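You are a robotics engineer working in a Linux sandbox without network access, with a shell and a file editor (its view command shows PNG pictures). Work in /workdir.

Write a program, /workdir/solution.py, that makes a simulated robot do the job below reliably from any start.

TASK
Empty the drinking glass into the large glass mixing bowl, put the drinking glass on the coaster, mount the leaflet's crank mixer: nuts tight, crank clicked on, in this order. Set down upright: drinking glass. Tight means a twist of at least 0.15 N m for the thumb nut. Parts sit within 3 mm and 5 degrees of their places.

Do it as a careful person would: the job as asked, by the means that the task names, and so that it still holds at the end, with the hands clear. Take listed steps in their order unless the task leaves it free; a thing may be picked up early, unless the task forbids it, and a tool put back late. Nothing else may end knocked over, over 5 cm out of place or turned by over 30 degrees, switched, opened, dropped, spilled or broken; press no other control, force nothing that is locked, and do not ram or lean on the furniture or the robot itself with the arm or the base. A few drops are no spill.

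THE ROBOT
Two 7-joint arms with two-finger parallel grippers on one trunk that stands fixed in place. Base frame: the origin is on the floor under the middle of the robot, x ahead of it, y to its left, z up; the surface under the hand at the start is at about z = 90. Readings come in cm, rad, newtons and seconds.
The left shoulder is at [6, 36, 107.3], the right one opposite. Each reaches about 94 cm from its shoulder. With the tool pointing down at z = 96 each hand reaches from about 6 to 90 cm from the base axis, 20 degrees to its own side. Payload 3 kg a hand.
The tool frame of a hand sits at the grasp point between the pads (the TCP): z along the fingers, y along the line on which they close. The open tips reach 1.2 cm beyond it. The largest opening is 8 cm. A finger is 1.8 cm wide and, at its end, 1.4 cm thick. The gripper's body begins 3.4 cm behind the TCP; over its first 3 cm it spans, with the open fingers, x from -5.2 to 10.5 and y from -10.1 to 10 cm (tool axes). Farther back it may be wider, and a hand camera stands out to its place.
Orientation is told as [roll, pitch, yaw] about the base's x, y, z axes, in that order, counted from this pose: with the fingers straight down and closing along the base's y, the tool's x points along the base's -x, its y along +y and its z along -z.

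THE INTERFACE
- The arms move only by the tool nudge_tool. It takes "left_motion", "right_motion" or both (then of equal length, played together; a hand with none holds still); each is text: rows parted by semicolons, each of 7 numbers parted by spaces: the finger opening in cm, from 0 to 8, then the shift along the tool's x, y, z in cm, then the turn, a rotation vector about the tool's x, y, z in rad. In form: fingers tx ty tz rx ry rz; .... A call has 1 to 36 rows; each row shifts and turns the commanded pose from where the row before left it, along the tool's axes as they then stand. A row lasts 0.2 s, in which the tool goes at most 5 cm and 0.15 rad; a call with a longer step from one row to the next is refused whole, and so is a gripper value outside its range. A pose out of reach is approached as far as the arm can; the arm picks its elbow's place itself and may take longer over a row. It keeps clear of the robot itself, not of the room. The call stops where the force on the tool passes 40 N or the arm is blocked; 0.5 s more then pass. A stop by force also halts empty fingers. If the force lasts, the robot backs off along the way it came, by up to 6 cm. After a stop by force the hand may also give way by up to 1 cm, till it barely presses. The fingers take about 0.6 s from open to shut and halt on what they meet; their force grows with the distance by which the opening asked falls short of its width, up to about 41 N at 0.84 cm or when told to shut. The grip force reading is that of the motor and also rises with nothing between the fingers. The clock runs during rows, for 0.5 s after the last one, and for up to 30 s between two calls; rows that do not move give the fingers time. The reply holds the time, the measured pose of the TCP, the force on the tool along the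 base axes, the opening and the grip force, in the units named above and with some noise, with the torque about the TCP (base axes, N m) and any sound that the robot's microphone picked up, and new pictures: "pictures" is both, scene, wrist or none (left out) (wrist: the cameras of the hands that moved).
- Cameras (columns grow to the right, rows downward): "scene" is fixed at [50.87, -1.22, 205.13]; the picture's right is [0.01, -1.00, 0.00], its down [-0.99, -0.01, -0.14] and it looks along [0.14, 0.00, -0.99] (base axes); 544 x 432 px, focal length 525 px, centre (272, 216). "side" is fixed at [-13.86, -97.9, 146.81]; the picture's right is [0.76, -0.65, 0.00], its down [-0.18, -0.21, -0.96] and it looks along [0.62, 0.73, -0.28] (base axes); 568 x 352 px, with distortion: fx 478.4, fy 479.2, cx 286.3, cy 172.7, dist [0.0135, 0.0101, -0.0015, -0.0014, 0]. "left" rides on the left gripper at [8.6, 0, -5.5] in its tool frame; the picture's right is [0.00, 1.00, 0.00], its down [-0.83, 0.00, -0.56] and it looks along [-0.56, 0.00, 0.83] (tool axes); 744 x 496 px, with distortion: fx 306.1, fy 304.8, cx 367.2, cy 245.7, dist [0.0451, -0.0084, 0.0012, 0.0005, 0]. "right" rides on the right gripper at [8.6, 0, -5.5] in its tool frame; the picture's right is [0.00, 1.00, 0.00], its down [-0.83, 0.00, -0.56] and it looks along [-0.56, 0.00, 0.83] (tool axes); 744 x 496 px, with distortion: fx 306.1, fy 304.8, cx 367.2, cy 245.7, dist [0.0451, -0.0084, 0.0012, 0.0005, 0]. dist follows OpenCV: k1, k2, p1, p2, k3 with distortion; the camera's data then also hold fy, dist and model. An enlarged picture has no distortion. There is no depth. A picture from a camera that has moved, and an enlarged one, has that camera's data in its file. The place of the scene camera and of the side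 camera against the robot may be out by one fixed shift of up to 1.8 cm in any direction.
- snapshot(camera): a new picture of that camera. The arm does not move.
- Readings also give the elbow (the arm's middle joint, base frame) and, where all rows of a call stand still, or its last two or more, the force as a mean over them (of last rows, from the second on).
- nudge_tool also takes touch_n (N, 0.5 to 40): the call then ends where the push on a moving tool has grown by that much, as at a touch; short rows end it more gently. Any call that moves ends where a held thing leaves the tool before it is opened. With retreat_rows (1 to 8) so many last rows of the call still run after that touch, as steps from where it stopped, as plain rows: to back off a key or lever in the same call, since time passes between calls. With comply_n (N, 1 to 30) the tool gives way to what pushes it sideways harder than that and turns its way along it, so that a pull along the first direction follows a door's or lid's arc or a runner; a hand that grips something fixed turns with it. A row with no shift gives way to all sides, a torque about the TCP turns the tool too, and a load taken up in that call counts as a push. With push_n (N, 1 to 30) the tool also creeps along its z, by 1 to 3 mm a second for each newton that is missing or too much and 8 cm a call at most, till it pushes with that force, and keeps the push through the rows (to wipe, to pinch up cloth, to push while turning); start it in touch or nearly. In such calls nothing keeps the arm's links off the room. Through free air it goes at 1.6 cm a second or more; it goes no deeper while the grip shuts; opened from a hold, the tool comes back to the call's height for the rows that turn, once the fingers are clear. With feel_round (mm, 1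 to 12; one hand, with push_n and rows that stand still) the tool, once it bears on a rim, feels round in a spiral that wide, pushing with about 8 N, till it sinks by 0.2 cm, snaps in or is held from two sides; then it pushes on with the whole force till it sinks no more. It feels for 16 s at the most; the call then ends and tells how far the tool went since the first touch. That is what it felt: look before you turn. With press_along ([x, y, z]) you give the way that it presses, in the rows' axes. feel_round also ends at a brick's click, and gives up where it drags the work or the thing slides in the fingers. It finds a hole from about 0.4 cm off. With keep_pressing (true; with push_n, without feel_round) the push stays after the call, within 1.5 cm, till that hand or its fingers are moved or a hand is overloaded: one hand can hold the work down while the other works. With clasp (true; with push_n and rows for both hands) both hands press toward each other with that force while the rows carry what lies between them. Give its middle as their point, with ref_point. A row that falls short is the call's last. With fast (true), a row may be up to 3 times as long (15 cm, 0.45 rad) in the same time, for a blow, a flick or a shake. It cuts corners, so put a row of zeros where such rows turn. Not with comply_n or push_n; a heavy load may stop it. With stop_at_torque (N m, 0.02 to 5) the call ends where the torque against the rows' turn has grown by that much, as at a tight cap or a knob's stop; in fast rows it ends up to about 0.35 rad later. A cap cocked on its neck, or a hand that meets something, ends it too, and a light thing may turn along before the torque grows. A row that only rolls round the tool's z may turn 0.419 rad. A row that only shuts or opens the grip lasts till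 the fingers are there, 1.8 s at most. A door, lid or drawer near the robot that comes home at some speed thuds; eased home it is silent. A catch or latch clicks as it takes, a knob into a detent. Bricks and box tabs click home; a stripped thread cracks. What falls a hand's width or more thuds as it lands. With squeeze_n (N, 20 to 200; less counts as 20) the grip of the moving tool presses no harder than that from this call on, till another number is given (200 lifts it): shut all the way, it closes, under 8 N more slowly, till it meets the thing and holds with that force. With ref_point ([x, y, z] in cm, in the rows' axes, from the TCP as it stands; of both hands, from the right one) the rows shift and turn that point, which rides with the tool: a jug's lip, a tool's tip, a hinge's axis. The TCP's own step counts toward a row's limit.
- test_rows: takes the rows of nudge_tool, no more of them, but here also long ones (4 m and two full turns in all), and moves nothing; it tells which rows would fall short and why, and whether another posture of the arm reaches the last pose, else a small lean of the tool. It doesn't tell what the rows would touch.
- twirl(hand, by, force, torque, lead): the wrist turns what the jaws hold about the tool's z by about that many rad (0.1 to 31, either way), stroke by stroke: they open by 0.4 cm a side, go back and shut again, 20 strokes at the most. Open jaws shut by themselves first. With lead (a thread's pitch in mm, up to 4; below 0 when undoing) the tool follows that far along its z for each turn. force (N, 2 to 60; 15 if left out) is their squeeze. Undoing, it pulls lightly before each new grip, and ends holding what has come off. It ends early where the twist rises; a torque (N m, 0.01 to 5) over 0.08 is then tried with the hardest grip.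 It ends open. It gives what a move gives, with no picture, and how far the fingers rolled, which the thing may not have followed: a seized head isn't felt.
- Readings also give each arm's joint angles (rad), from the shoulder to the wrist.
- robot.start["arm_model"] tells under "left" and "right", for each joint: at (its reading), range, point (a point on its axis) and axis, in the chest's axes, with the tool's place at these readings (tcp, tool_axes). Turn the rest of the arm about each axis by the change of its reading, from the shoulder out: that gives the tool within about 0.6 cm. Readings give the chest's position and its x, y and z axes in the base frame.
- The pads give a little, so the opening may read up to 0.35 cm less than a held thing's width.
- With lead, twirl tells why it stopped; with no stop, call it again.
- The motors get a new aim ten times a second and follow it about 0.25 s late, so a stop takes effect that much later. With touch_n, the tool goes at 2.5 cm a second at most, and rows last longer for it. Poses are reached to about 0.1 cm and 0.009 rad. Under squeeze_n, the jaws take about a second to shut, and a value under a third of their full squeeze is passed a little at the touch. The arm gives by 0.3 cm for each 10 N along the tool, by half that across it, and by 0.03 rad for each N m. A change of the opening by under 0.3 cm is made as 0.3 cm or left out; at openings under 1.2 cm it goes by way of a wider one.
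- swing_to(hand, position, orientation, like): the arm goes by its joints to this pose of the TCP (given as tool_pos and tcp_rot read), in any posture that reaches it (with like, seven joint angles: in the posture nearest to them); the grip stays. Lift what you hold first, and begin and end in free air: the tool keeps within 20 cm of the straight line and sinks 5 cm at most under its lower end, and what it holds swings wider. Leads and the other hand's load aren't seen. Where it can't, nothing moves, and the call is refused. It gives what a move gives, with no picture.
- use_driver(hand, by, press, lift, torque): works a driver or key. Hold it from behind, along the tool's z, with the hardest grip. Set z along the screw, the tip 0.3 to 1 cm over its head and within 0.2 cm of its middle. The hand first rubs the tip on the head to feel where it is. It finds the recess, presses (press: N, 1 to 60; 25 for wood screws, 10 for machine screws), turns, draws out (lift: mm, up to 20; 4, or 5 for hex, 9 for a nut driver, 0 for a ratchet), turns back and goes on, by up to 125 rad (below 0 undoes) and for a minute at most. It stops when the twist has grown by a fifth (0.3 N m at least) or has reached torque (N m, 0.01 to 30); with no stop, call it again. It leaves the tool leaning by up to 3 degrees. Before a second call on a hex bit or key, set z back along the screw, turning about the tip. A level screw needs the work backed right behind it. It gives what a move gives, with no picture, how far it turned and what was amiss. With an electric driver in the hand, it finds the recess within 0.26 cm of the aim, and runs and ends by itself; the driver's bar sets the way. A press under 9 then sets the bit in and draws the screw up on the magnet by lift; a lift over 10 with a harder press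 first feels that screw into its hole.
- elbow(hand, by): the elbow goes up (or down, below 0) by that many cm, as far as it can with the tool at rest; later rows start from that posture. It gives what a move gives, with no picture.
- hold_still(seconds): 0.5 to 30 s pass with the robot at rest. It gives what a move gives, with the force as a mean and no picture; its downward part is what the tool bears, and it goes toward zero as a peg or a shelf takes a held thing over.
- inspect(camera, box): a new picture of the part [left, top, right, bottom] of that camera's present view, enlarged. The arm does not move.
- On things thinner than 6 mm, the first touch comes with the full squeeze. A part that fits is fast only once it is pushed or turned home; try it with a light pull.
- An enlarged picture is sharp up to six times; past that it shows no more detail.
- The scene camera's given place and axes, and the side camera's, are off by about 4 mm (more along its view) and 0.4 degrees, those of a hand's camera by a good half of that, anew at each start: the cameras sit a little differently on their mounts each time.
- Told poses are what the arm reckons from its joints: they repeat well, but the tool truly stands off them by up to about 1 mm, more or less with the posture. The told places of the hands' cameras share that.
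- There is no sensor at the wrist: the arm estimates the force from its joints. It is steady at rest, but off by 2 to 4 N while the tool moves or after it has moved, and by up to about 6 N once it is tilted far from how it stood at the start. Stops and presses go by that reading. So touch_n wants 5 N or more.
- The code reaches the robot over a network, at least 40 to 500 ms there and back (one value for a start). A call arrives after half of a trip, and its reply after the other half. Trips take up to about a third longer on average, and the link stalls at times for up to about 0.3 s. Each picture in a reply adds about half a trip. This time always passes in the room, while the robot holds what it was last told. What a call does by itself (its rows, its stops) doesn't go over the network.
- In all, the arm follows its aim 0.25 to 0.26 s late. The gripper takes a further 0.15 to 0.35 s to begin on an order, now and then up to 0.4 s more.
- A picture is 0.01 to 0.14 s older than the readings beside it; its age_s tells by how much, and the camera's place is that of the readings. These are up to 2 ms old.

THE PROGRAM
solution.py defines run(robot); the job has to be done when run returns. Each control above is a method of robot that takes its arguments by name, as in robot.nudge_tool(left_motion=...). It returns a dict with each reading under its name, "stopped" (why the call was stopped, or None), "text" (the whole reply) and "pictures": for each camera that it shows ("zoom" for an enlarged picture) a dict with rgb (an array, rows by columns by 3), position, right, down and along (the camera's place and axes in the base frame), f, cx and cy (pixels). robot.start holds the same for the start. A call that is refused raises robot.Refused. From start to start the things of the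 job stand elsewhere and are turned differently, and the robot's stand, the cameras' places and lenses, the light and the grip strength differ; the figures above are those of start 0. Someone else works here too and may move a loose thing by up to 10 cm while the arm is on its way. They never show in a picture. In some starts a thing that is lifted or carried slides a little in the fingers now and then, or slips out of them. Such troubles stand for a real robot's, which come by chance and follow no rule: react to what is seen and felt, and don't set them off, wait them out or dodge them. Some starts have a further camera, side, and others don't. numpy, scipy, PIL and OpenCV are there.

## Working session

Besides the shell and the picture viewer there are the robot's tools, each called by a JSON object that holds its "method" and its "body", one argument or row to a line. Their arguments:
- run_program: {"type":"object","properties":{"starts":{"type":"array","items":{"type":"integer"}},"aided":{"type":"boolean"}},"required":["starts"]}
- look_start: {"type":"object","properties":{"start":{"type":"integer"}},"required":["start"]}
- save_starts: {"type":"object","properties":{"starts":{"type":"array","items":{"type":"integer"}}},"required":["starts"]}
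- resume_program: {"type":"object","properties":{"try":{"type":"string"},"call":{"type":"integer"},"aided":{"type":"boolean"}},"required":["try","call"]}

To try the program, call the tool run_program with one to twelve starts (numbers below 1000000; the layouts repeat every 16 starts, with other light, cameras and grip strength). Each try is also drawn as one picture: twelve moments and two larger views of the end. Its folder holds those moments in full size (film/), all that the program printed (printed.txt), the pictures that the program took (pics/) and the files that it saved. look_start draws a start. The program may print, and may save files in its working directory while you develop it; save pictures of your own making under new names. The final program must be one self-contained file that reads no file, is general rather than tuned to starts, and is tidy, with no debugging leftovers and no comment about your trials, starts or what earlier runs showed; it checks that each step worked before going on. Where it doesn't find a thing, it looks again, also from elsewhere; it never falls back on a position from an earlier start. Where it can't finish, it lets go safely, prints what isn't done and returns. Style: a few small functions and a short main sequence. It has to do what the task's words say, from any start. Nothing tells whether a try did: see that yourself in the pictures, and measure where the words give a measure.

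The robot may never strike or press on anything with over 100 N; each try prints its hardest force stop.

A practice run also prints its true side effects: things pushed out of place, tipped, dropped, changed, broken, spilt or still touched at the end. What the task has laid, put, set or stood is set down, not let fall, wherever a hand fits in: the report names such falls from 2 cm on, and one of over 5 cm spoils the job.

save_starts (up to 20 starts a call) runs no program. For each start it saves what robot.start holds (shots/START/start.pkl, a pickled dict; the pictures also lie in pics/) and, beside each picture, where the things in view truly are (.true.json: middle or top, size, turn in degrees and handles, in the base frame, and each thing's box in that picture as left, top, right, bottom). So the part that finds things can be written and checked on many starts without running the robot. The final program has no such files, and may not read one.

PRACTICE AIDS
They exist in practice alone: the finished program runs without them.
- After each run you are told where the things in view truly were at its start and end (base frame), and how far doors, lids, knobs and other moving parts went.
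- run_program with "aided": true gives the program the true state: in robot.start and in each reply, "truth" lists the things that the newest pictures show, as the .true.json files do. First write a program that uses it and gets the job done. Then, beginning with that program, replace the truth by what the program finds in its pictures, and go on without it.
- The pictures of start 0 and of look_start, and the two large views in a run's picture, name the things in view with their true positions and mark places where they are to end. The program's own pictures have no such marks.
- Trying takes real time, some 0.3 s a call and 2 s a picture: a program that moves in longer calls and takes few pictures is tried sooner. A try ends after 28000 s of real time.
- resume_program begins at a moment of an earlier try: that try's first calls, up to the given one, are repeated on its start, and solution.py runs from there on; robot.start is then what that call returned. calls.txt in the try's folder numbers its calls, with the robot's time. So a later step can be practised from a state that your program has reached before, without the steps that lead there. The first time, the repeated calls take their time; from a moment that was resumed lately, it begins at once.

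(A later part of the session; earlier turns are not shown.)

```bash
cd /workdir; wc -l src/*; cat src/a_geo.py src/b_shapes.py
```

```text
  164 src/a_geo.py
   79 src/b_shapes.py
  109 src/c_vis.py
  241 src/d_find.py
  148 src/e_arm.py
  253 src/f_plan.py
  410 src/g_job.py
  189 src/h_main.py
 1593 total
"""Pours the glass into the bowl, sets it on the coaster and mounts the crank mixer.

Lengths are in cm and angles in rad. A pose is a 4 x 4 matrix in the base frame.
Things are found by fitting their shapes to the pictures of the hand cameras.
"""
from collections import namedtuple
from functools import lru_cache
from itertools import accumulate, product

import cv2
import numpy as np
from numpy import cos, pi, radians, sin
from numpy.linalg import inv, norm
from scipy.spatial import ConvexHull, cKDTree

TABLE = 90.0
X, Y, Z = np.eye(3)


class Trouble(Exception):
    """A step did not work."""


# ---------------------------------------------------------------- poses

def turn(axis, angle=1.0):
    pose = np.eye(4)
    pose[:3, :3] = cv2.Rodrigues(np.asarray(axis, float) * angle)[0]
    return pose


def shift(x=0.0, y=0.0, z=0.0):
    pose = np.eye(4)
    pose[:3, 3] = x, y, z
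    return pose


def frame(axes, origin):
    return np.r_[np.transpose([*axes, origin]), [[0, 0, 0, 1]]]


def about(point, pose):
    return shift(*point) @ pose @ shift(*-np.asarray(point, float))


def apply(pose, points):
    return np.asarray(points, float) @ pose[:3, :3].T + pose[:3, 3]


def place(pose):
    return pose[:3, 3]


def rotvec(pose, start=np.eye(4)):
    return cv2.Rodrigues(pose[:3, :3] @ start[:3, :3].T)[0].ravel()


def heading(vector):
    return np.arctan2(vector[1], vector[0])


def unit(vectors):
    return vectors / (norm(vectors, axis=-1, keepdims=True) + 1e-12)


def tool_pose(position, yaw=0.0, pitch=0.0, roll=0.0):
    return shift(*position) @ turn(Z, yaw) @ turn(Y, pitch) @ turn(X, roll) @ turn(Y, pi)


def between(start, end, step, angle):
    """Poses on the straight way from start (left out) to end."""
    way, spin = place(end) - place(start), rotvec(end, start)
    count = int(max(norm(way) / step, norm(spin) / angle)) + 1
    return [shift(*way * t) @ about(place(start), turn(spin, t)) @ start for t in np.arange(1, count + 1) / count]


# ---------------------------------------------------------------- shapes

def circle(radius, z, x=0.0, y=0.0, count=24, start=0.0, end=2 * pi):
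    angles = np.linspace(start, end, count, endpoint=end - start < 6)
    return np.c_[x + radius * cos(angles), y + radius * sin(angles), np.full(count, z)]


def lathe(*profile, x=0.0, y=0.0, count=24):
    return np.vstack([circle(radius, z, x, y, count) for radius, z in profile])


def box(xs, ys, zs):
    xs, ys, zs = [(-v, v) if np.isscalar(v) else v for v in (xs, ys, zs)]
    return np.array(list(product(xs, ys, zs)), float)


def hull_edges(points, spacing):
    """Face planes of a convex piece, and samples of its edges: point, tangent, both normals, length."""
    hull = ConvexHull(points)
    samples = []
    for face, corners in enumerate(hull.simplices):
        for k, other in enumerate(hull.neighbors[face]):
            first, second = hull.equations[[face, other], :3]
            if face < other and first @ second < 0.99999:
                a, b = points[np.delete(corners, k)]
                count = int(norm(b - a) / spacing) + 1
                samples += [[*a + (b - a) * (i + 0.5) / count, *unit(b - a), *first, *second, norm(b - a) / count]
                            for i in range(count)]
    return np.unique(hull.equations.round(5), axis=0), np.array(samples)


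def loop_edges(loop, normal=Z):
    """Samples of a closed line on a face."""
    sides = np.roll(loop, -1, 0) - loop
    normals = np.tile(normal, (len(loop), 2))
    return np.c_[loop + sides / 2, unit(sides), normals, norm(sides, axis=1)]


PLAIN, DARK, RED, RIM, HIDDEN = range(5)


class Shape:
    """Convex pieces and lines on them, each with its tone, and further points that are in the way."""

    def __init__(self, pieces=(), lines=(), bulk=(), spacing=0.3):
        self.solids, samples, tones, sharp = [], [np.zeros((0, 13))], [], []
        for tone, points in pieces:
            planes, edges = hull_edges(points, spacing)
            middle = points.mean(0)
            self.solids.append((planes, middle, norm(points - middle, axis=1).max()))
            samples.append(edges)
            tones += [tone] * len(edges)
            sharp += list((edges[:, 6:9] * edges[:, 9:12]).sum(1) < 0.75)
        for tone, loop in lines:
            samples.append(loop_edges(loop))
            tones += [tone] * len(loop)
            sharp += [True] * len(loop)
        self.edges, self.tones, self.sharp = np.vstack(samples), np.array(tones), np.array(sharp, bool)
        self.corners = np.vstack([*[points for _, points in pieces], *bulk])
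        cloud = np.vstack([self.edges[:, :3], *bulk])
        self.cloud = cloud[np.unique((cloud / 0.45).round(), axis=0, return_index=True)[1]]

    def distance(self, points, reach):
        """How near the points come to the pieces, up to reach."""
        for planes, middle, radius in self.solids:
            near = points[((points - middle) ** 2).sum(1) < (radius + reach) ** 2]
            if len(near):
                reach = min(reach, (near @ planes[:, :3].T + planes[:, 3]).max(1).min())
        return reach

    def hides(self, points, eye, swell=-0.03):
        """Which of the points lie behind a piece, as seen from eye."""
        hidden = np.zeros(len(points), bool)
        rays = points - eye
        for planes, middle, radius in self.solids:
            near = norm(np.cross(unit(rays), middle - eye), axis=1) < radius + 1
            slope = rays[near] @ planes[:, :3].T + 1e-9
            meet = (swell - planes[:, 3] - planes[:, :3] @ eye) / slope
            hidden[near] |= np.where(slope < 0, meet, 0).max(1) < np.where(slope > 0, meet, 1).min(1).clip(None, 1)
        return hidden

    def outline(self, eye):
        """Indices of the edge samples seen from eye, and which of them lie on the silhouette."""
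        rays = eye - self.edges[:, :3]
        first, second = (rays * self.edges[:, 6:9]).sum(1) > 0, (rays * self.edges[:, 9:12]).sum(1) > 0
        seen = np.flatnonzero(((first != second) | (first & self.sharp) | (self.tones == RIM)) & (self.tones != HIDDEN))
        seen = seen[~self.hides(self.edges[seen, :3], eye)]
        return seen, (first != second)[seen]


def both_ends(items):
    return items + [(tone, points * [-1, -1, 1]) for tone, points in items]


def arc_piece(inner, outer, low, high, start, end):
    return np.vstack([circle(r, z, count=3, start=start, end=end) for r in (inner, outer) for z in (low, high)])


def bowl_shape(radius, rim, height):
    wall = [circle(radius * np.interp(z / height, [0, 0.15, 0.3, 0.5, 0.75, 1], [0.45, 0.62, 0.75, 0.87, 0.96, 1]), z,
                   count=120) for z in np.linspace(0, height, 14)]
    return Shape(lines=[(RIM, circle(rim, height - 0.15, count=120))], bulk=wall)


def board_shape(length, width, *pieces):
    top = list(product(np.arange(-length / 2, length / 2, 0.8), np.arange(-width / 2, width / 2, 0.8), [0.8]))
    return Shape([(PLAIN, box(length / 2, width / 2, (0, 0.8))), *pieces], bulk=[top], spacing=0.5)


def leaflet_shape():
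    """A leaning sheet, known by its edges and by the first and the last of its pictures."""
    face = shift(-9.65) @ turn(Y, -pi / 3)
    prints = [circle(4.2, 0, 6.9, -15.1, 40), circle(4.45, 0, 0, 15.1, 40) * [0.78, 1, 1] + 19.5 * X]
    sheet = list(product(np.linspace(0, 30.6, 36), np.linspace(-21, 21, 50), [0]))
    return Shape([(PLAIN, apply(face, box((0.4, 30.6), 21, (-0.1, 0))))], [(PLAIN, apply(face, loop)) for loop in prints * 2],
                 [apply(face, sheet)], spacing=1)


STUD, HOLE = 8.2, 2.15

# Small features that matter are listed several times, to weigh more in a fit.
SHAPES = {
    'bridge': Shape(both_ends([(PLAIN, lathe((0.9, 0), (0.9, 0.6), x=STUD)),
                               *[(PLAIN, lathe((0.3, 0.6), (0.3, 2.65), (0.2, 2.8), x=STUD, count=12))] * 6,
                               *[(HIDDEN, arc_piece(10.4, 12.2, -2.2, -0.4, a, a + 0.18)) for a in (-0.36, -0.18, 0, 0.18)]])
                    + [(PLAIN, box(10.8, 2.4, (-1, 0)))],
                    both_ends([(PLAIN, circle(1.575, 0, HOLE, count=36))])),
    'gearbox': Shape([(RED, box(9.6, 2, (0, 0.4))),
                      (RED, np.vstack([box(4.04 - inset, 2.07 - inset, (0.4, z))
                                       for inset, z in ((0, 2.6), (0.07, 2.82), (0.24, 2.95), (0.44, 2.97))])),
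                      (PLAIN, lathe((1.1, 3), (1.1, 3.28))), (PLAIN, lathe((0.49, 3.28), (0.49, 4.55), (0.38, 4.7)))],
                     both_ends([(PLAIN, circle(0.39, 0.4, STUD, count=16))]) * 5),
    'beater': Shape([(DARK, lathe((1.88, 0), (1.88, 0.4))), (DARK, lathe((1.5, 0), (1.5, -0.85), (1.2, -1.4))),
                     (PLAIN, lathe((0.7, 0.4), (0.7, 1.85), (0.45, 2.1), count=16)),
                     (PLAIN, lathe((0.25, -1.4), (0.25, -3.85), count=12)),
                     (PLAIN, lathe((0.25, -3.85), (1.05, -5.5), (1.35, -6.9), (1.35, -8.1), (0.88, -9.2), (0.1, -9.6), count=16))]),
    'nut': Shape([(DARK, lathe((1.33, 0.62), (1.33, 1.48), (1.24, 1.6))), (HIDDEN, lathe((0.7, 0), (0.7, 0.62), count=12))],
                 [(PLAIN, circle(0.32, 1.6, count=12))] * 3),
    'crank': Shape([(PLAIN, lathe((1.1, 0), (1.1, 1.9))), (PLAIN, box((0.85, 6.25), 0.65, (0, 1.1))),
                    (DARK, lathe((0.65, 1.1), (1.2, 3.3), (1.2, 4.05), (0.8, 4.6), x=5.6))]),
    'glass': Shape([(HIDDEN, lathe((3, 0), (4.06, 10.6)))], [(RIM, circle(4.0, 10.8, count=72))]),
    'bowl': bowl_shape(11.4, 11.08, 10.3),
    'side bowl': bowl_shape(9.9, 9.7, 9.0),
    'coaster': Shape([(PLAIN, lathe((4.8, 0), (4.8, 0.6), count=48))]),
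    'mixer board': board_shape(34, 23, (PLAIN, box((3.8, 15.8), (-8.4, -4), (10.7, 11.2))),
                               *[(PLAIN, box(0.27, 0.27, (0.8, 10.7)) + (9.8 + x, y - 6.2, 0))
                                 for x, y in product((-5.7, 5.7), (-1.9, 1.9))]),
    'crank board': board_shape(13, 15, *[(PLAIN, lathe((0.25, 0.8), (0.25, 1.6), x=-3.5, y=y, count=8)) for y in (-3.5, 3.5)]),
    'leaflet': leaflet_shape(),
}

PALM = Shape([(HIDDEN, points) for points in (
    np.r_[box(1.8, 9.6, (-3.4, -3.4)), box(2.1, 10.2, (-4.4, -10.7))], box((-5.2, -2), 1.6, (-8.4, -4.4)),
    box((7.3, 10.9), 1.3, (-8.6, -4.9)), np.r_[box((2, 4), 0.8, (-10.7, -9)), box((8, 9), 0.8, (-8.6, -7))],
    lathe((4.6, -9.5), (4.6, -17), count=12), box(3, 9.5, (-16, -10.7)))], spacing=2)


@lru_cache
def fingers(opening):
    pad = box(0.9, (0, 1.35), (-0.6, 1.2))
    shank = np.r_[box(0.9, (0.7, 1.35), (-0.6, -0.6)), box(1.05, (0.7, 2.45), (-2.2, -3.4))]
    return Shape(both_ends([(HIDDEN, points + Y * opening / 2) for points in (pad, shank)]), spacing=2)


# The dark sides of the open pads that face the camera, without their ragged inner edges.
OPEN_PADS = Shape([(DARK, box((0.89, 0.9), (4.2 * side, 4.87 * side), (-0.56, 0.92))) for side in (1, -1)], spacing=0.05)
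OPEN_PADS.tones[abs(OPEN_PADS.edges[:, 1]) < 4.25] = HIDDEN
```

```bash
cd /workdir; cat src/e_arm.py src/f_plan.py
```

```text
# ---------------------------------------------------------------- the arms

HOME = [0, -0.8, -0.2, 2.3, -0.1, 1.6, -0.1]


class Arm:
    """An arm with its kinematics, its camera and the thing that it holds.

    grip: the held thing's pose in the tool's frame. exit: the way out while the hand is round a thing at rest."""

    def __init__(self, robot, side):
        start, model = robot.start, robot.start['arm_model'][side]
        chest = frame(start['chest axes'], start['chest position'])
        self.robot, self.side, self.sign = robot, side, 1 if side == 'left' else -1
        self.zero, self.limits = np.array(model['at']), np.array(model['range']) + [0.1, -0.1]
        self.limits[3, 0] = 0.6
        self.pivots, self.axes = apply(chest, model['point']), unit(np.array(model['axis'])) @ chest[:3, :3].T
        self.twists = np.array([np.pad(np.cross(axis, [X, Y, Z, -pivot]).T, ((0, 1), (0, 0)))
                                for axis, pivot in zip(self.axes, self.pivots)])
        self.tip = chest @ frame(model['tool_axes'], model['tcp'])
        self.park = tool_pose((35, 45 * self.sign, 125))
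        self.held = self.held_width = self.grasp = self.grip = None
        self.opening, self.correction, self.exit = 8.0, np.eye(4), []
        self.read(start)

    def read(self, reply):
        self.reply, self.joints = reply, np.array(reply[self.side + '_joint angles'])
        self.pose = tool_pose(reply[self.side + '_tool_pos'], *reply[self.side + '_tcp_rot'][::-1])
        self.width = reply[self.side + '_opening']
        if self.held:
            self.held.pose = self.pose @ self.grip
        return reply

    def forward(self, joints):
        """The tool's pose and each joint's pivot and axis."""
        angles = (joints - self.zero)[:, None, None]
        turns = np.eye(4) + sin(angles) * self.twists + (1 - cos(angles)) * self.twists @ self.twists
        links = np.array(list(accumulate(turns, np.matmul)))
        pivots, axes = np.einsum('nij,knj->kni', links[:, :3, :3], [self.pivots, self.axes])
        return links[-1] @ self.tip, pivots + links[:, :3, 3], axes

    def solve(self, goal, joints):
        """The joint angles with which the arm comes to goal from these, or None."""
        for _ in range(14):
            pose, pivots, axes = self.forward(joints)
            error = np.r_[(place(goal) - place(pose)) / 30, rotvec(goal, pose)]
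            if norm(error) < 0.003:
                return joints
            slopes = np.c_[np.cross(axes, place(pose) - pivots) / 30, axes]
            free = (2 * abs(self.limits.T - joints).min(0)).clip(0.05, 1)[:, None] * slopes
            step = free @ np.linalg.solve(slopes.T @ free + 1e-3 * np.eye(6), error * min(1, 0.4 / norm(error)))
            joints = (joints + step).clip(*self.limits.T)

    def stretch(self, tool):
        """How far the wrist is from the shoulder."""
        return norm(apply(tool, -21 * Z) - self.pivots[0])

    def rows(self, way, step, angle):
        poses = [self.pose]
        for pose in way:
            poses += between(poses[-1], pose, step, angle)
        return [[*place(change), *rotvec(change)] for change in inv(poses[:-1]) @ poses[1:]]

    def motion(self, rows):
        return {self.side + '_motion': '; '.join(' '.join(f'{value:.4f}' for value in (self.opening, *row)) for row in rows)}

    def reaches(self, way):
        """Whether the robot says that the arm can follow a way from where it is."""
        rows = np.array(self.rows(way, 100, 2))[:36]
        allowed = (norm(rows[:, :3], axis=1).cumsum() < 390) & (norm(rows[:, 3:], axis=1).cumsum() < 12)
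        return 'short' not in self.robot.test_rows(**self.motion(rows[allowed]))['text']

    def send(self, rows, **options):
        return self.read(self.robot.nudge_tool(**self.motion(rows), pictures='none', **options))

    def move(self, *way, step=4.0, angle=0.12, **options):
        """Goes through the poses. Tells whether it came through without a stop."""
        rows = self.rows(way, step, angle)
        for first in range(0, len(rows), 36):
            if self.send(rows[first:first + 36], **options)['stopped']:
                return False
        return norm(place(self.pose) - place(way[-1])) < 1.5

    def go(self, *way, **options):
        if not self.move(*way, **options) and (self.reply['stopped'] or not self.move(way[-1], **options)):
            raise Trouble(f"the {self.side} arm fell short: {self.reply['stopped'] or 'out of reach'}")

    def feel(self, *way, step=0.25):
        """Goes gently through the poses, up to a touch. Tells how far short of the last one it stopped."""
        self.move(*way, step=step, angle=0.03, touch_n=6)
        return norm(place(self.pose) - place(way[-1]))

    def creep(self, pose):
        """Feels its way to a pose and tells whether it got there. One touch alone may be noise."""
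        return any(self.feel(pose) < 0.6 for _ in range(2))

    def drag(self, move, force):
        """Shifts the hand with what it is round, up to a force. Tells how far it came."""
        start = place(self.pose)
        self.move(shift(*move) @ self.pose, step=0.4, touch_n=force)
        self.exit = [shift(*place(self.pose) - start) @ pose for pose in self.exit]
        return (place(self.pose) - start) * [1, 1, 0]

    def swing_home(self):
        """Rises clear of the table and goes by the joints to the parking place, in the usual posture."""
        self.move(shift(z=max(0, 123 - self.pose[2, 3])) @ self.pose)
        if self.pose[2, 3] < 117:
            raise Trouble(f'the {self.side} arm cannot rise')
        self.read(self.robot.swing_to(hand=self.side, position=place(self.park).tolist(), orientation=[0, 0, 0], like=HOME))

    def spare_roll(self):
        """How far the wrist can still roll back and on about the tool's z."""
        tool, _, axes = self.forward(self.joints)
        return np.sort((self.limits[6] + [0.15, -0.15] - self.joints[6]) * np.sign(axes[6] @ tool[:3, 2]))

    def roll(self, angle, step=0.4, sink=0.0, **options):
        count = int(abs(angle) / step) + 1
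        return self.send([(0, 0, sink, 0, 0, 0)] + [(0, 0, 0, 0, 0, angle / count)] * count, **options)

    def set_fingers(self, opening):
        self.opening = min(opening, 8)
        self.send(np.zeros((1, 6)))

    @property
    def load(self):
        return self.held and (self.held.shape, self.grip)

    @property
    def glass_slipped(self):
        return self.held.kind == 'glass' and self.held.distance(self.pose @ inv(self.grasp.pose)) > 1.2

    def snapshot(self):
        return self.robot.snapshot(camera=self.side)['pictures'][self.side]

    def view(self, picture, pose, with_load=True):
        screens = [(fingers(round(self.width, 1)), pose)]
        if with_load and self.held and self.held.kind != 'glass':
            screens.append((self.held.shape, pose @ self.grip))
        return View(picture, pose @ self.correction @ inv(pose), screens)

    def calibrate(self, shots):
        """Finds the camera's true place from pictures of the open fingers, each with the tool's pose."""
        views = [View(picture, inv(pose)) for picture, pose in shots]
        fits = [fit(OPEN_PADS, shift(*views[0].camera[:3, 2] * depth), views, [0.5] * 3 + [0.003] * 3,
                    (0.5, 0.25, 0.12, 0.06, 0.03), shift(*views[0].eye)) for depth in (0, -0.5, 0.5, -1, 1)]
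        self.correction = inv(max(fits, key=lambda found: found[1])[0])


# ---------------------------------------------------------------- planning

# What a grasp is good for; each does for the ones before it as well.
SHOVE, CARRY, MOUNT = range(3)
# pose: of the tool in the part's frame. aside: how far to the side the hand comes down before it slides in.
Grasp = namedtuple('Grasp', 'pose width opening cost use aside')
# poses: those that a part may take in the frame of the base. depth: how far above them it hovers first.
Seat = namedtuple('Seat', 'base poses depth')
# way: to a hover near the part. entry: from there to the grasp. push: a shift to make instead of taking the part.
Plan = namedtuple('Plan', 'arm grasp way entry push', defaults=[None])
ALL_ROUND = range(0, 360, 15)
REACH = 80.5


def either_side(middle, *offsets):
    return sorted({sign * middle + side * offset for offset in (0, *offsets) for sign in (1, -1) for side in (1, -1)})


def grasps(use, point, width, spins, leans, skews=(0,), backs=(0,), cost=0.0, spare=1.6, aside=0.0):
    """Ways to close on a point of a part. The hand is spun about the part's z, skewed about x,
    leans about its line of closing (degrees) and stands back along its fingers."""
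    spins, skews, leans = [[(turn(axis, radians(angle)), abs(angle)) for angle in angles]
                           for axis, angles in ((Z, spins), (X, skews), (Y, leans))]
    centre, tips = shift(*point), [turn(Y, pi) @ shift(z=-back) for back in backs]
    return [Grasp(centre @ spun @ skewed @ leaning @ tip, width, min(width + spare, 8),
                  cost + min(skew, abs(skew - 90)) / 60 + (tip[2, 3] - backs[0]) / 2 + (use == MOUNT) * lean / 100, use, aside)
            for (spun, _), (skewed, skew), (leaning, lean), tip in product(spins, skews, leans, tips)]


def spares(shape, grasp):
    """Whether the open hand comes to a grasp without touching the part."""
    points = apply(inv(grasp.pose), shape.edges[::2, :3])
    return min(fingers(grasp.opening).distance(np.r_[points, points + Z, points + 2 * Z], 1), PALM.distance(points, 1)) > 0.22


@lru_cache
def grasps_of(kind):
    level, across = [angle + 90 for angle in either_side(90, 10, 20)], either_side(90, *range(7, 57, 7))
    if kind == 'glass':
        sets = [grasps(MOUNT, (0, 0, 8.0), 7.8, ALL_ROUND, (0, 6, 12), aside=side) for side in (3.1, -3.1)]
    elif kind == 'bowl':
        sets = [grasps(MOUNT, apply(turn(Z, radians(spin)), (0, 11.1 * side, 9.6)), 0.5, [spin], [0], [-8 * side], spare=3)
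                for spin, side in product(ALL_ROUND, (1, -1))]
    elif kind == 'bridge':
        sets = [grasps(MOUNT, (x, 0, 0), 4.8, (0, 180), either_side(0, 20), cost=abs(x) / 8, spare=2.2) for x in (0, 5, -5)]
    elif kind == 'gearbox':
        sets = [grasps(MOUNT, (0, 0, 2.1), 4, (0, 180), either_side(0, 15), spare=2),
                grasps(MOUNT, (0, 0, 4.7), 1, ALL_ROUND, either_side(0, 20), cost=0.5)]
    elif kind == 'nut':
        sets = [grasps(MOUNT, (0, 0, 1.45), 2.65, range(0, 360, 10), [0], spare=1.3),
                grasps(MOUNT, (0, 0, 1.1), 2.65, ALL_ROUND, either_side(20, 10), backs=[0.6], cost=0.3, spare=1.3),
                *[grasps(CARRY, (0, 0, z), 2.65, range(0, 360, 30), either_side(60, 4, 8, 14) + either_side(150, 4),
                         backs=(0.6, 0.95), spare=1.3)
                  for z in (0.8, 1.1, 1.35)]]
    elif kind == 'crank':
        sets = [grasps(MOUNT, (0, 0, 1.5), 2.2, (0, 180), [0]),
                grasps(CARRY, (5.6, 0, 3.6), 2.35, either_side(90, 10, 20), either_side(75, 8, 16, 24, 32), backs=(0.3, 0.6)),
                *[grasps(CARRY, point, width, (90, -90), across, (80, 90, 100), (0.3, 0.6), 0.3)
                  for point, width in (((2.9, 0, 0.55), 1.1), ((0, 0, 0.95), 1.9), ((5.6, 0, 2.3), 4.6))]]
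    else:
        sets = [*[grasps(MOUNT, (0, 0, z), 1.4, ALL_ROUND, either_side(lean), backs=[0.3 * (lean > 0)])
                  for lean, z in ((0, 1.95), (10, 1.8), (20, 1.85), (40, 1.9), (55, 1.82), (65, 1.77), (72, 1.72))],
                grasps(CARRY, (0, 0, 0.1), 3.7, level, across, either_side(0, 10, 20), (0.2, 0.7), 0.1, spare=1.3),
                grasps(CARRY, (0, 0, 1.75), 1.4, level, across, either_side(0, 12), [0.6], 0.5),
                grasps(CARRY, (0, 0, -2.65), 0.5, level, either_side(90, 7, 14), either_side(0, 12), [0.6], 0.4, spare=2),
                grasps(CARRY, (0, 0, -0.5), 1.8, (0, 180), across, range(69, 112, 7), [2.25], 0.7, spare=1.4),
                grasps(CARRY, (0, 0, -7.2), 2.7, level, across, either_side(0, 9), (0.3, 0.7), 0.6, spare=2),
                grasps(SHOVE, (0, 0, -7), 2.7, level, across, either_side(36, 9, 18), (0.3, 0.7), spare=2.8)]
    return [grasp for grasp in sum(sets, []) if grasp.use == MOUNT or spares(SHAPES[kind], grasp)]


class Room:
    """Points on all that is in the way, and the test of moves against them."""

    def __init__(self, things, clutter):
        self.points = np.vstack([clutter, *[apply(thing.pose, thing.shape.cloud) for thing in things]])
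        self.tree = cKDTree(self.points)
        self.ceiling = 2 + max(apply(thing.pose, thing.shape.corners)[:, 2].max() for thing in things if thing.kind != 'leaflet')

    def gap(self, shape, pose):
        corners = apply(pose, shape.corners)
        low, high = corners.min(0), corners.max(0)
        if low[2] < TABLE:
            return -1
        near = self.points[self.tree.query_ball_point((low + high) / 2, norm(high - low) / 2 + 1)]
        return shape.distance(apply(inv(pose), near[near[:, 2] > low[2] - 2]), min(1.5, low[2] - TABLE))

    def hand_gap(self, tool, opening):
        return self.gap(PALM, tool) if self.gap(fingers(opening), tool) > 0.14 else -1

    def grasp_gap(self, tool, opening):
        """As hand_gap, but it also counts how near the fingers come to what stands beside them."""
        return min(self.hand_gap(tool, opening), 1.5 * self.gap(fingers(opening), shift(z=0.9) @ tool))

    def arm_gap(self, arm, joints):
        tool, pivots, _ = arm.forward(joints)
        balls = np.r_[[apply(tool, -21 * Z)], np.linspace(pivots[5], pivots[3], 6)]
        return np.minimum(self.tree.query(balls)[0], balls[:, 2] - TABLE).min() - 6.5

    def trace(self, arm, joints, way, opening, load=None, least=0.25):
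        """The joint angles at the end of a way of tool poses, or None if it is blocked or out of reach.

        load: the shape of what is held and its pose in the hand."""
        legs = [between(*pair, 1.8, 0.12) for pair in zip(way, way[1:])]
        for pose in [pose for leg in legs for pose in leg[::-3][::-1]]:
            joints = arm.solve(pose, joints)
            if joints is None or joints[5] < 0.2 or self.arm_gap(arm, joints) < 0:
                return None
        for pose in sum(legs, [])[::-1]:
            if self.hand_gap(pose, opening) < least or load and self.gap(load[0], pose @ load[1]) < 0.1:
                return None
        return joints

    def raised(self, arm, tool, load=None):
        """The pose above tool at which the hand and its load pass over everything, drawn in to be in reach."""
        corners = np.vstack([PALM.corners, 1.5 * Z, *([apply(load[1], load[0].corners)] if load else [])])
        tool = shift(z=max(0, self.ceiling - apply(tool, corners)[:, 2].min())) @ tool
        inward = unit((arm.pivots[0] - place(tool)) * [1, 1, 0])
        return shift(*inward * max(0, arm.stretch(tool) - 79) * 1.15) @ tool

    def route(self, arm, joints, start, end, opening, load=None, least=0.25):
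        """A way from one tool pose to another, over the top if they are far apart, and the joint angles then, or None."""
        if norm(place(end) - place(start)) < 4 and norm(rotvec(end, start)) < 0.3:
            if (reached := self.trace(arm, joints, [start, end], opening, load, least)) is not None:
                return [end], reached
        first, last = self.raised(arm, start, load), self.raised(arm, end, load)
        middle = (place(first) + place(last) + place(arm.park)) / 3 * [1, 1, 0] + Z * max(first[2, 3], last[2, 3])
        upright = load and load[0] is SHAPES['glass']
        lean = turn(Z, -heading(-start[:3, 0])) @ shift(*-place(start)) @ start if upright else turn(Y, pi)
        for yaw in (None, 0, pi / 2, -pi / 2):
            via = [] if yaw is None else [self.raised(arm, shift(*middle) @ turn(Z, yaw) @ lean, load)]
            way = [start, first, *via, last, end]
            if (reached := self.trace(arm, joints, way, opening, load, least)) is not None:
                return way[1:], reached


def entries(tool, part_pose, grasp):
    """Ways by which the open hand may come to a grasp, as shifts of the tool."""
    along = tool[:3, 2]
    if grasp.aside:
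        aside = np.cross(tool[:3, 1], -part_pose[:3, 2]) * grasp.aside
        return [[aside + 5 * Z, aside]]
    ways = [[-5 * along], [-3 * along], [-10 * along]]
    if abs(tool[2, 1]) < 0.2 and along[2] > -0.95:
        ways += [[4 * Z], [(0.5 * Z - 7 * unit(along * [1, 1, 0])), 0.5 * Z]]
    return ways


def plan_entry(room, arm, part, grasp, least):
    """The way to a hover near the part, the way on to the grasp and the joint angles there, or None."""
    tool = part.pose @ grasp.pose
    for steps in entries(tool, part.pose, grasp):
        entry = [shift(*step) @ tool for step in steps] + [tool]
        if room.hand_gap(entry[0], grasp.opening) > least and arm.stretch(entry[0]) < REACH:
            route = room.route(arm, arm.joints, arm.pose, entry[0], grasp.opening, None, least)
            if route and (joints := room.trace(arm, route[1], entry, grasp.opening, None, least)) is not None:
                return route[0], entry, joints


def plan_lift(room, arm, joints, tool, part, grip, width, least):
    """The way up with a part, if need be first sideways, and the joint angles then, or None."""
    slides = [[1.3 * Z, (reach * cos(angle), reach * sin(angle), 1.3)] for reach in (3, 6, 10, 14) for angle in radians(ALL_ROUND)]
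    for steps in [[10.5 * Z if part.hangs else 2.5 * Z], *slides]:
        lift = [shift(*step) @ tool for step in steps]
        if min(room.hand_gap(lift[-1], width), room.gap(part.shape, lift[-1] @ grip) + least - 0.1) > least:
            lift.append(room.raised(arm, lift[-1], (part.shape, grip)))
            if (reached := room.trace(arm, joints, [lift[0], *lift], width, (part.shape, grip), least)) is not None:
                return lift, reached


def release_opening(grasp):
    return min(grasp.width + 1, 8)


def plan_delivery(room, arm, joints, lead, shape, grip, grasp, seats, suits=None, slack=0.0):
    """The seat, the part's pose on it and the way to a hover over that from the end of the way lead, or None.

    slack: how far above the seat the hand may have to stop."""
    opening, start, ranked = release_opening(grasp), lead[-1], []
    for seat in seats:
        for pose in seat.poses:
            tool = shift(z=slack) @ seat.base.pose @ pose @ inv(grip)
            way = [shift(z=seat.depth) @ tool, tool, *[shift(*step) @ tool for step in entries(tool, tool @ grip, grasp)[0][::-1]]]
            if max(map(arm.stretch, way)) < REACH and (gap := room.hand_gap(tool, opening)) > 0.3:
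                ranked.append((norm(rotvec(tool, start)) / 3 - gap, seat, pose, way))
    for _, seat, pose, way in sorted(ranked, key=lambda choice: choice[0])[:14]:
        route = room.route(arm, joints, start, way[0], grasp.width, (shape, grip))
        if route and room.trace(arm, route[1], way, opening) is not None and arm.reaches([*lead, *route[0], *way]):
            if not suits or suits(arm, grip, seat.base.pose @ pose):
                return seat, pose, route[0]


def open_grasps(arms, part, use, failed):
    """The arms and grasps for a part that are in reach, clear of the table and unlike the failed ones, handiest first."""
    choices = [grasp for grasp in grasps_of(part.kind) if grasp.use >= use]
    tools = part.pose @ np.array([grasp.pose for grasp in choices])
    usable = (tools[:, 2, 2] < -0.3) & ((tools[:, 2, :3] @ PALM.corners.T).min(1) + tools[:, 2, 3] > TABLE + 0.3)
    for tool in failed:
        usable &= norm((tools - tool) @ np.diag([6, 6, 6, 1]), axis=(1, 2)) > 2.5
    efforts = [grasp.cost for grasp in choices] + tools[:, 2, 2] + 0.1 * tools[:, 0, 0] + abs(tools[:, 2, 1])
    ranked = []
    for arm in arms:
        stretch = norm(tools[:, :3, 3] - 21 * tools[:, :3, 2] - arm.pivots[0], axis=1)
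        ranked += [(efforts[i] + max(0, stretch[i] - 60) / 40, arm, choices[i])
                   for i in np.flatnonzero(usable & (stretch < REACH))]
    return [(arm, grasp) for _, arm, grasp in sorted(ranked, key=lambda choice: choice[0])]


def plan_move(room, choices, part, seats, suits=None, margins=(1.0, 0.6, 0.3)):
    """The first of the choices of arm and grasp that takes a part to one of the seats, with most room, or None."""
    gaps = {}
    for least in margins:
        tries = 0
        for arm, grasp in choices:
            if id(grasp) not in gaps:
                gaps[id(grasp)] = room.grasp_gap(part.pose @ grasp.pose, grasp.opening)
            if gaps[id(grasp)] < least or (tries := tries + 1) > 10 and tries % 5:
                continue
            if entry := plan_entry(room, arm, part, grasp, least):
                grip = inv(grasp.pose)
                lift = plan_lift(room, arm, entry[2], entry[1][-1], part, grip, grasp.width, least)
                if lift and plan_delivery(room, arm, lift[1], entry[0] + entry[1] + lift[0], part.shape, grip, grasp, seats, suits):
                    return Plan(arm, grasp, *entry[:2])
            if tries > 80:
                break


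def plan_shove(room, choices, part):
    """A plan that pushes a lying beater out into the open with the hand loosely round it, or None."""
    tall = cKDTree(room.points[room.points[:, 2] > TABLE + 7, :2])
    for least, (arm, grasp) in product((0.8, 0.3), choices):
        tool = part.pose @ grasp.pose
        if room.hand_gap(tool, grasp.opening) > least and (entry := plan_entry(room, arm, part, grasp, least)):
            pushes = [part.pose[:3, 1] * length + 0.1 * Z for length in (7, -7, 5, -5)]
            for push in sorted(pushes, key=lambda push: -tall.query((place(tool) + push)[:2])[0])[:2]:
                if room.trace(arm, entry[2], [tool, shift(*push) @ tool], grasp.opening, None, least) is not None:
                    return Plan(arm, grasp, *entry[:2], push)


def plan_pour(room, arm, grip, bowl):
    """The way to the bowl and the tool poses that tip the glass over it, away from the camera, or None."""
    load, tilts = (SHAPES['glass'], grip), np.arange(0, 109, 4)
    lip = shift(-4.06, 0, -10.8) @ turn(Z, -heading(-grip[0]))
    inward = unit((arm.pivots[0] - bowl.at) * [1, 1, 0])
    for rise, draw, swing in product((0, 1.5, 3, 4.5), (0, 2.5, 5), radians([-60, -45, -75, -30, -90, 60, 45, 75])):
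        way = [shift(*bowl.at + inward * (draw + np.interp(tilt, (0, 30), (6, 0)))
                     + Z * np.interp(tilt, (0, 65), (23.5, 15 + rise))) @ turn(Z, heading(inward) + swing)
               @ turn(Y, radians(tilt)) @ lip @ inv(grip) for tilt in tilts]
        if room.hand_gap(way[-1], 8) > 1 and (route := room.route(arm, arm.joints, arm.pose, way[0], 8, load)):
            if room.trace(arm, route[1], way, 8, load, 1) is not None and arm.reaches(route[0] + way):
                return route[0], way
```

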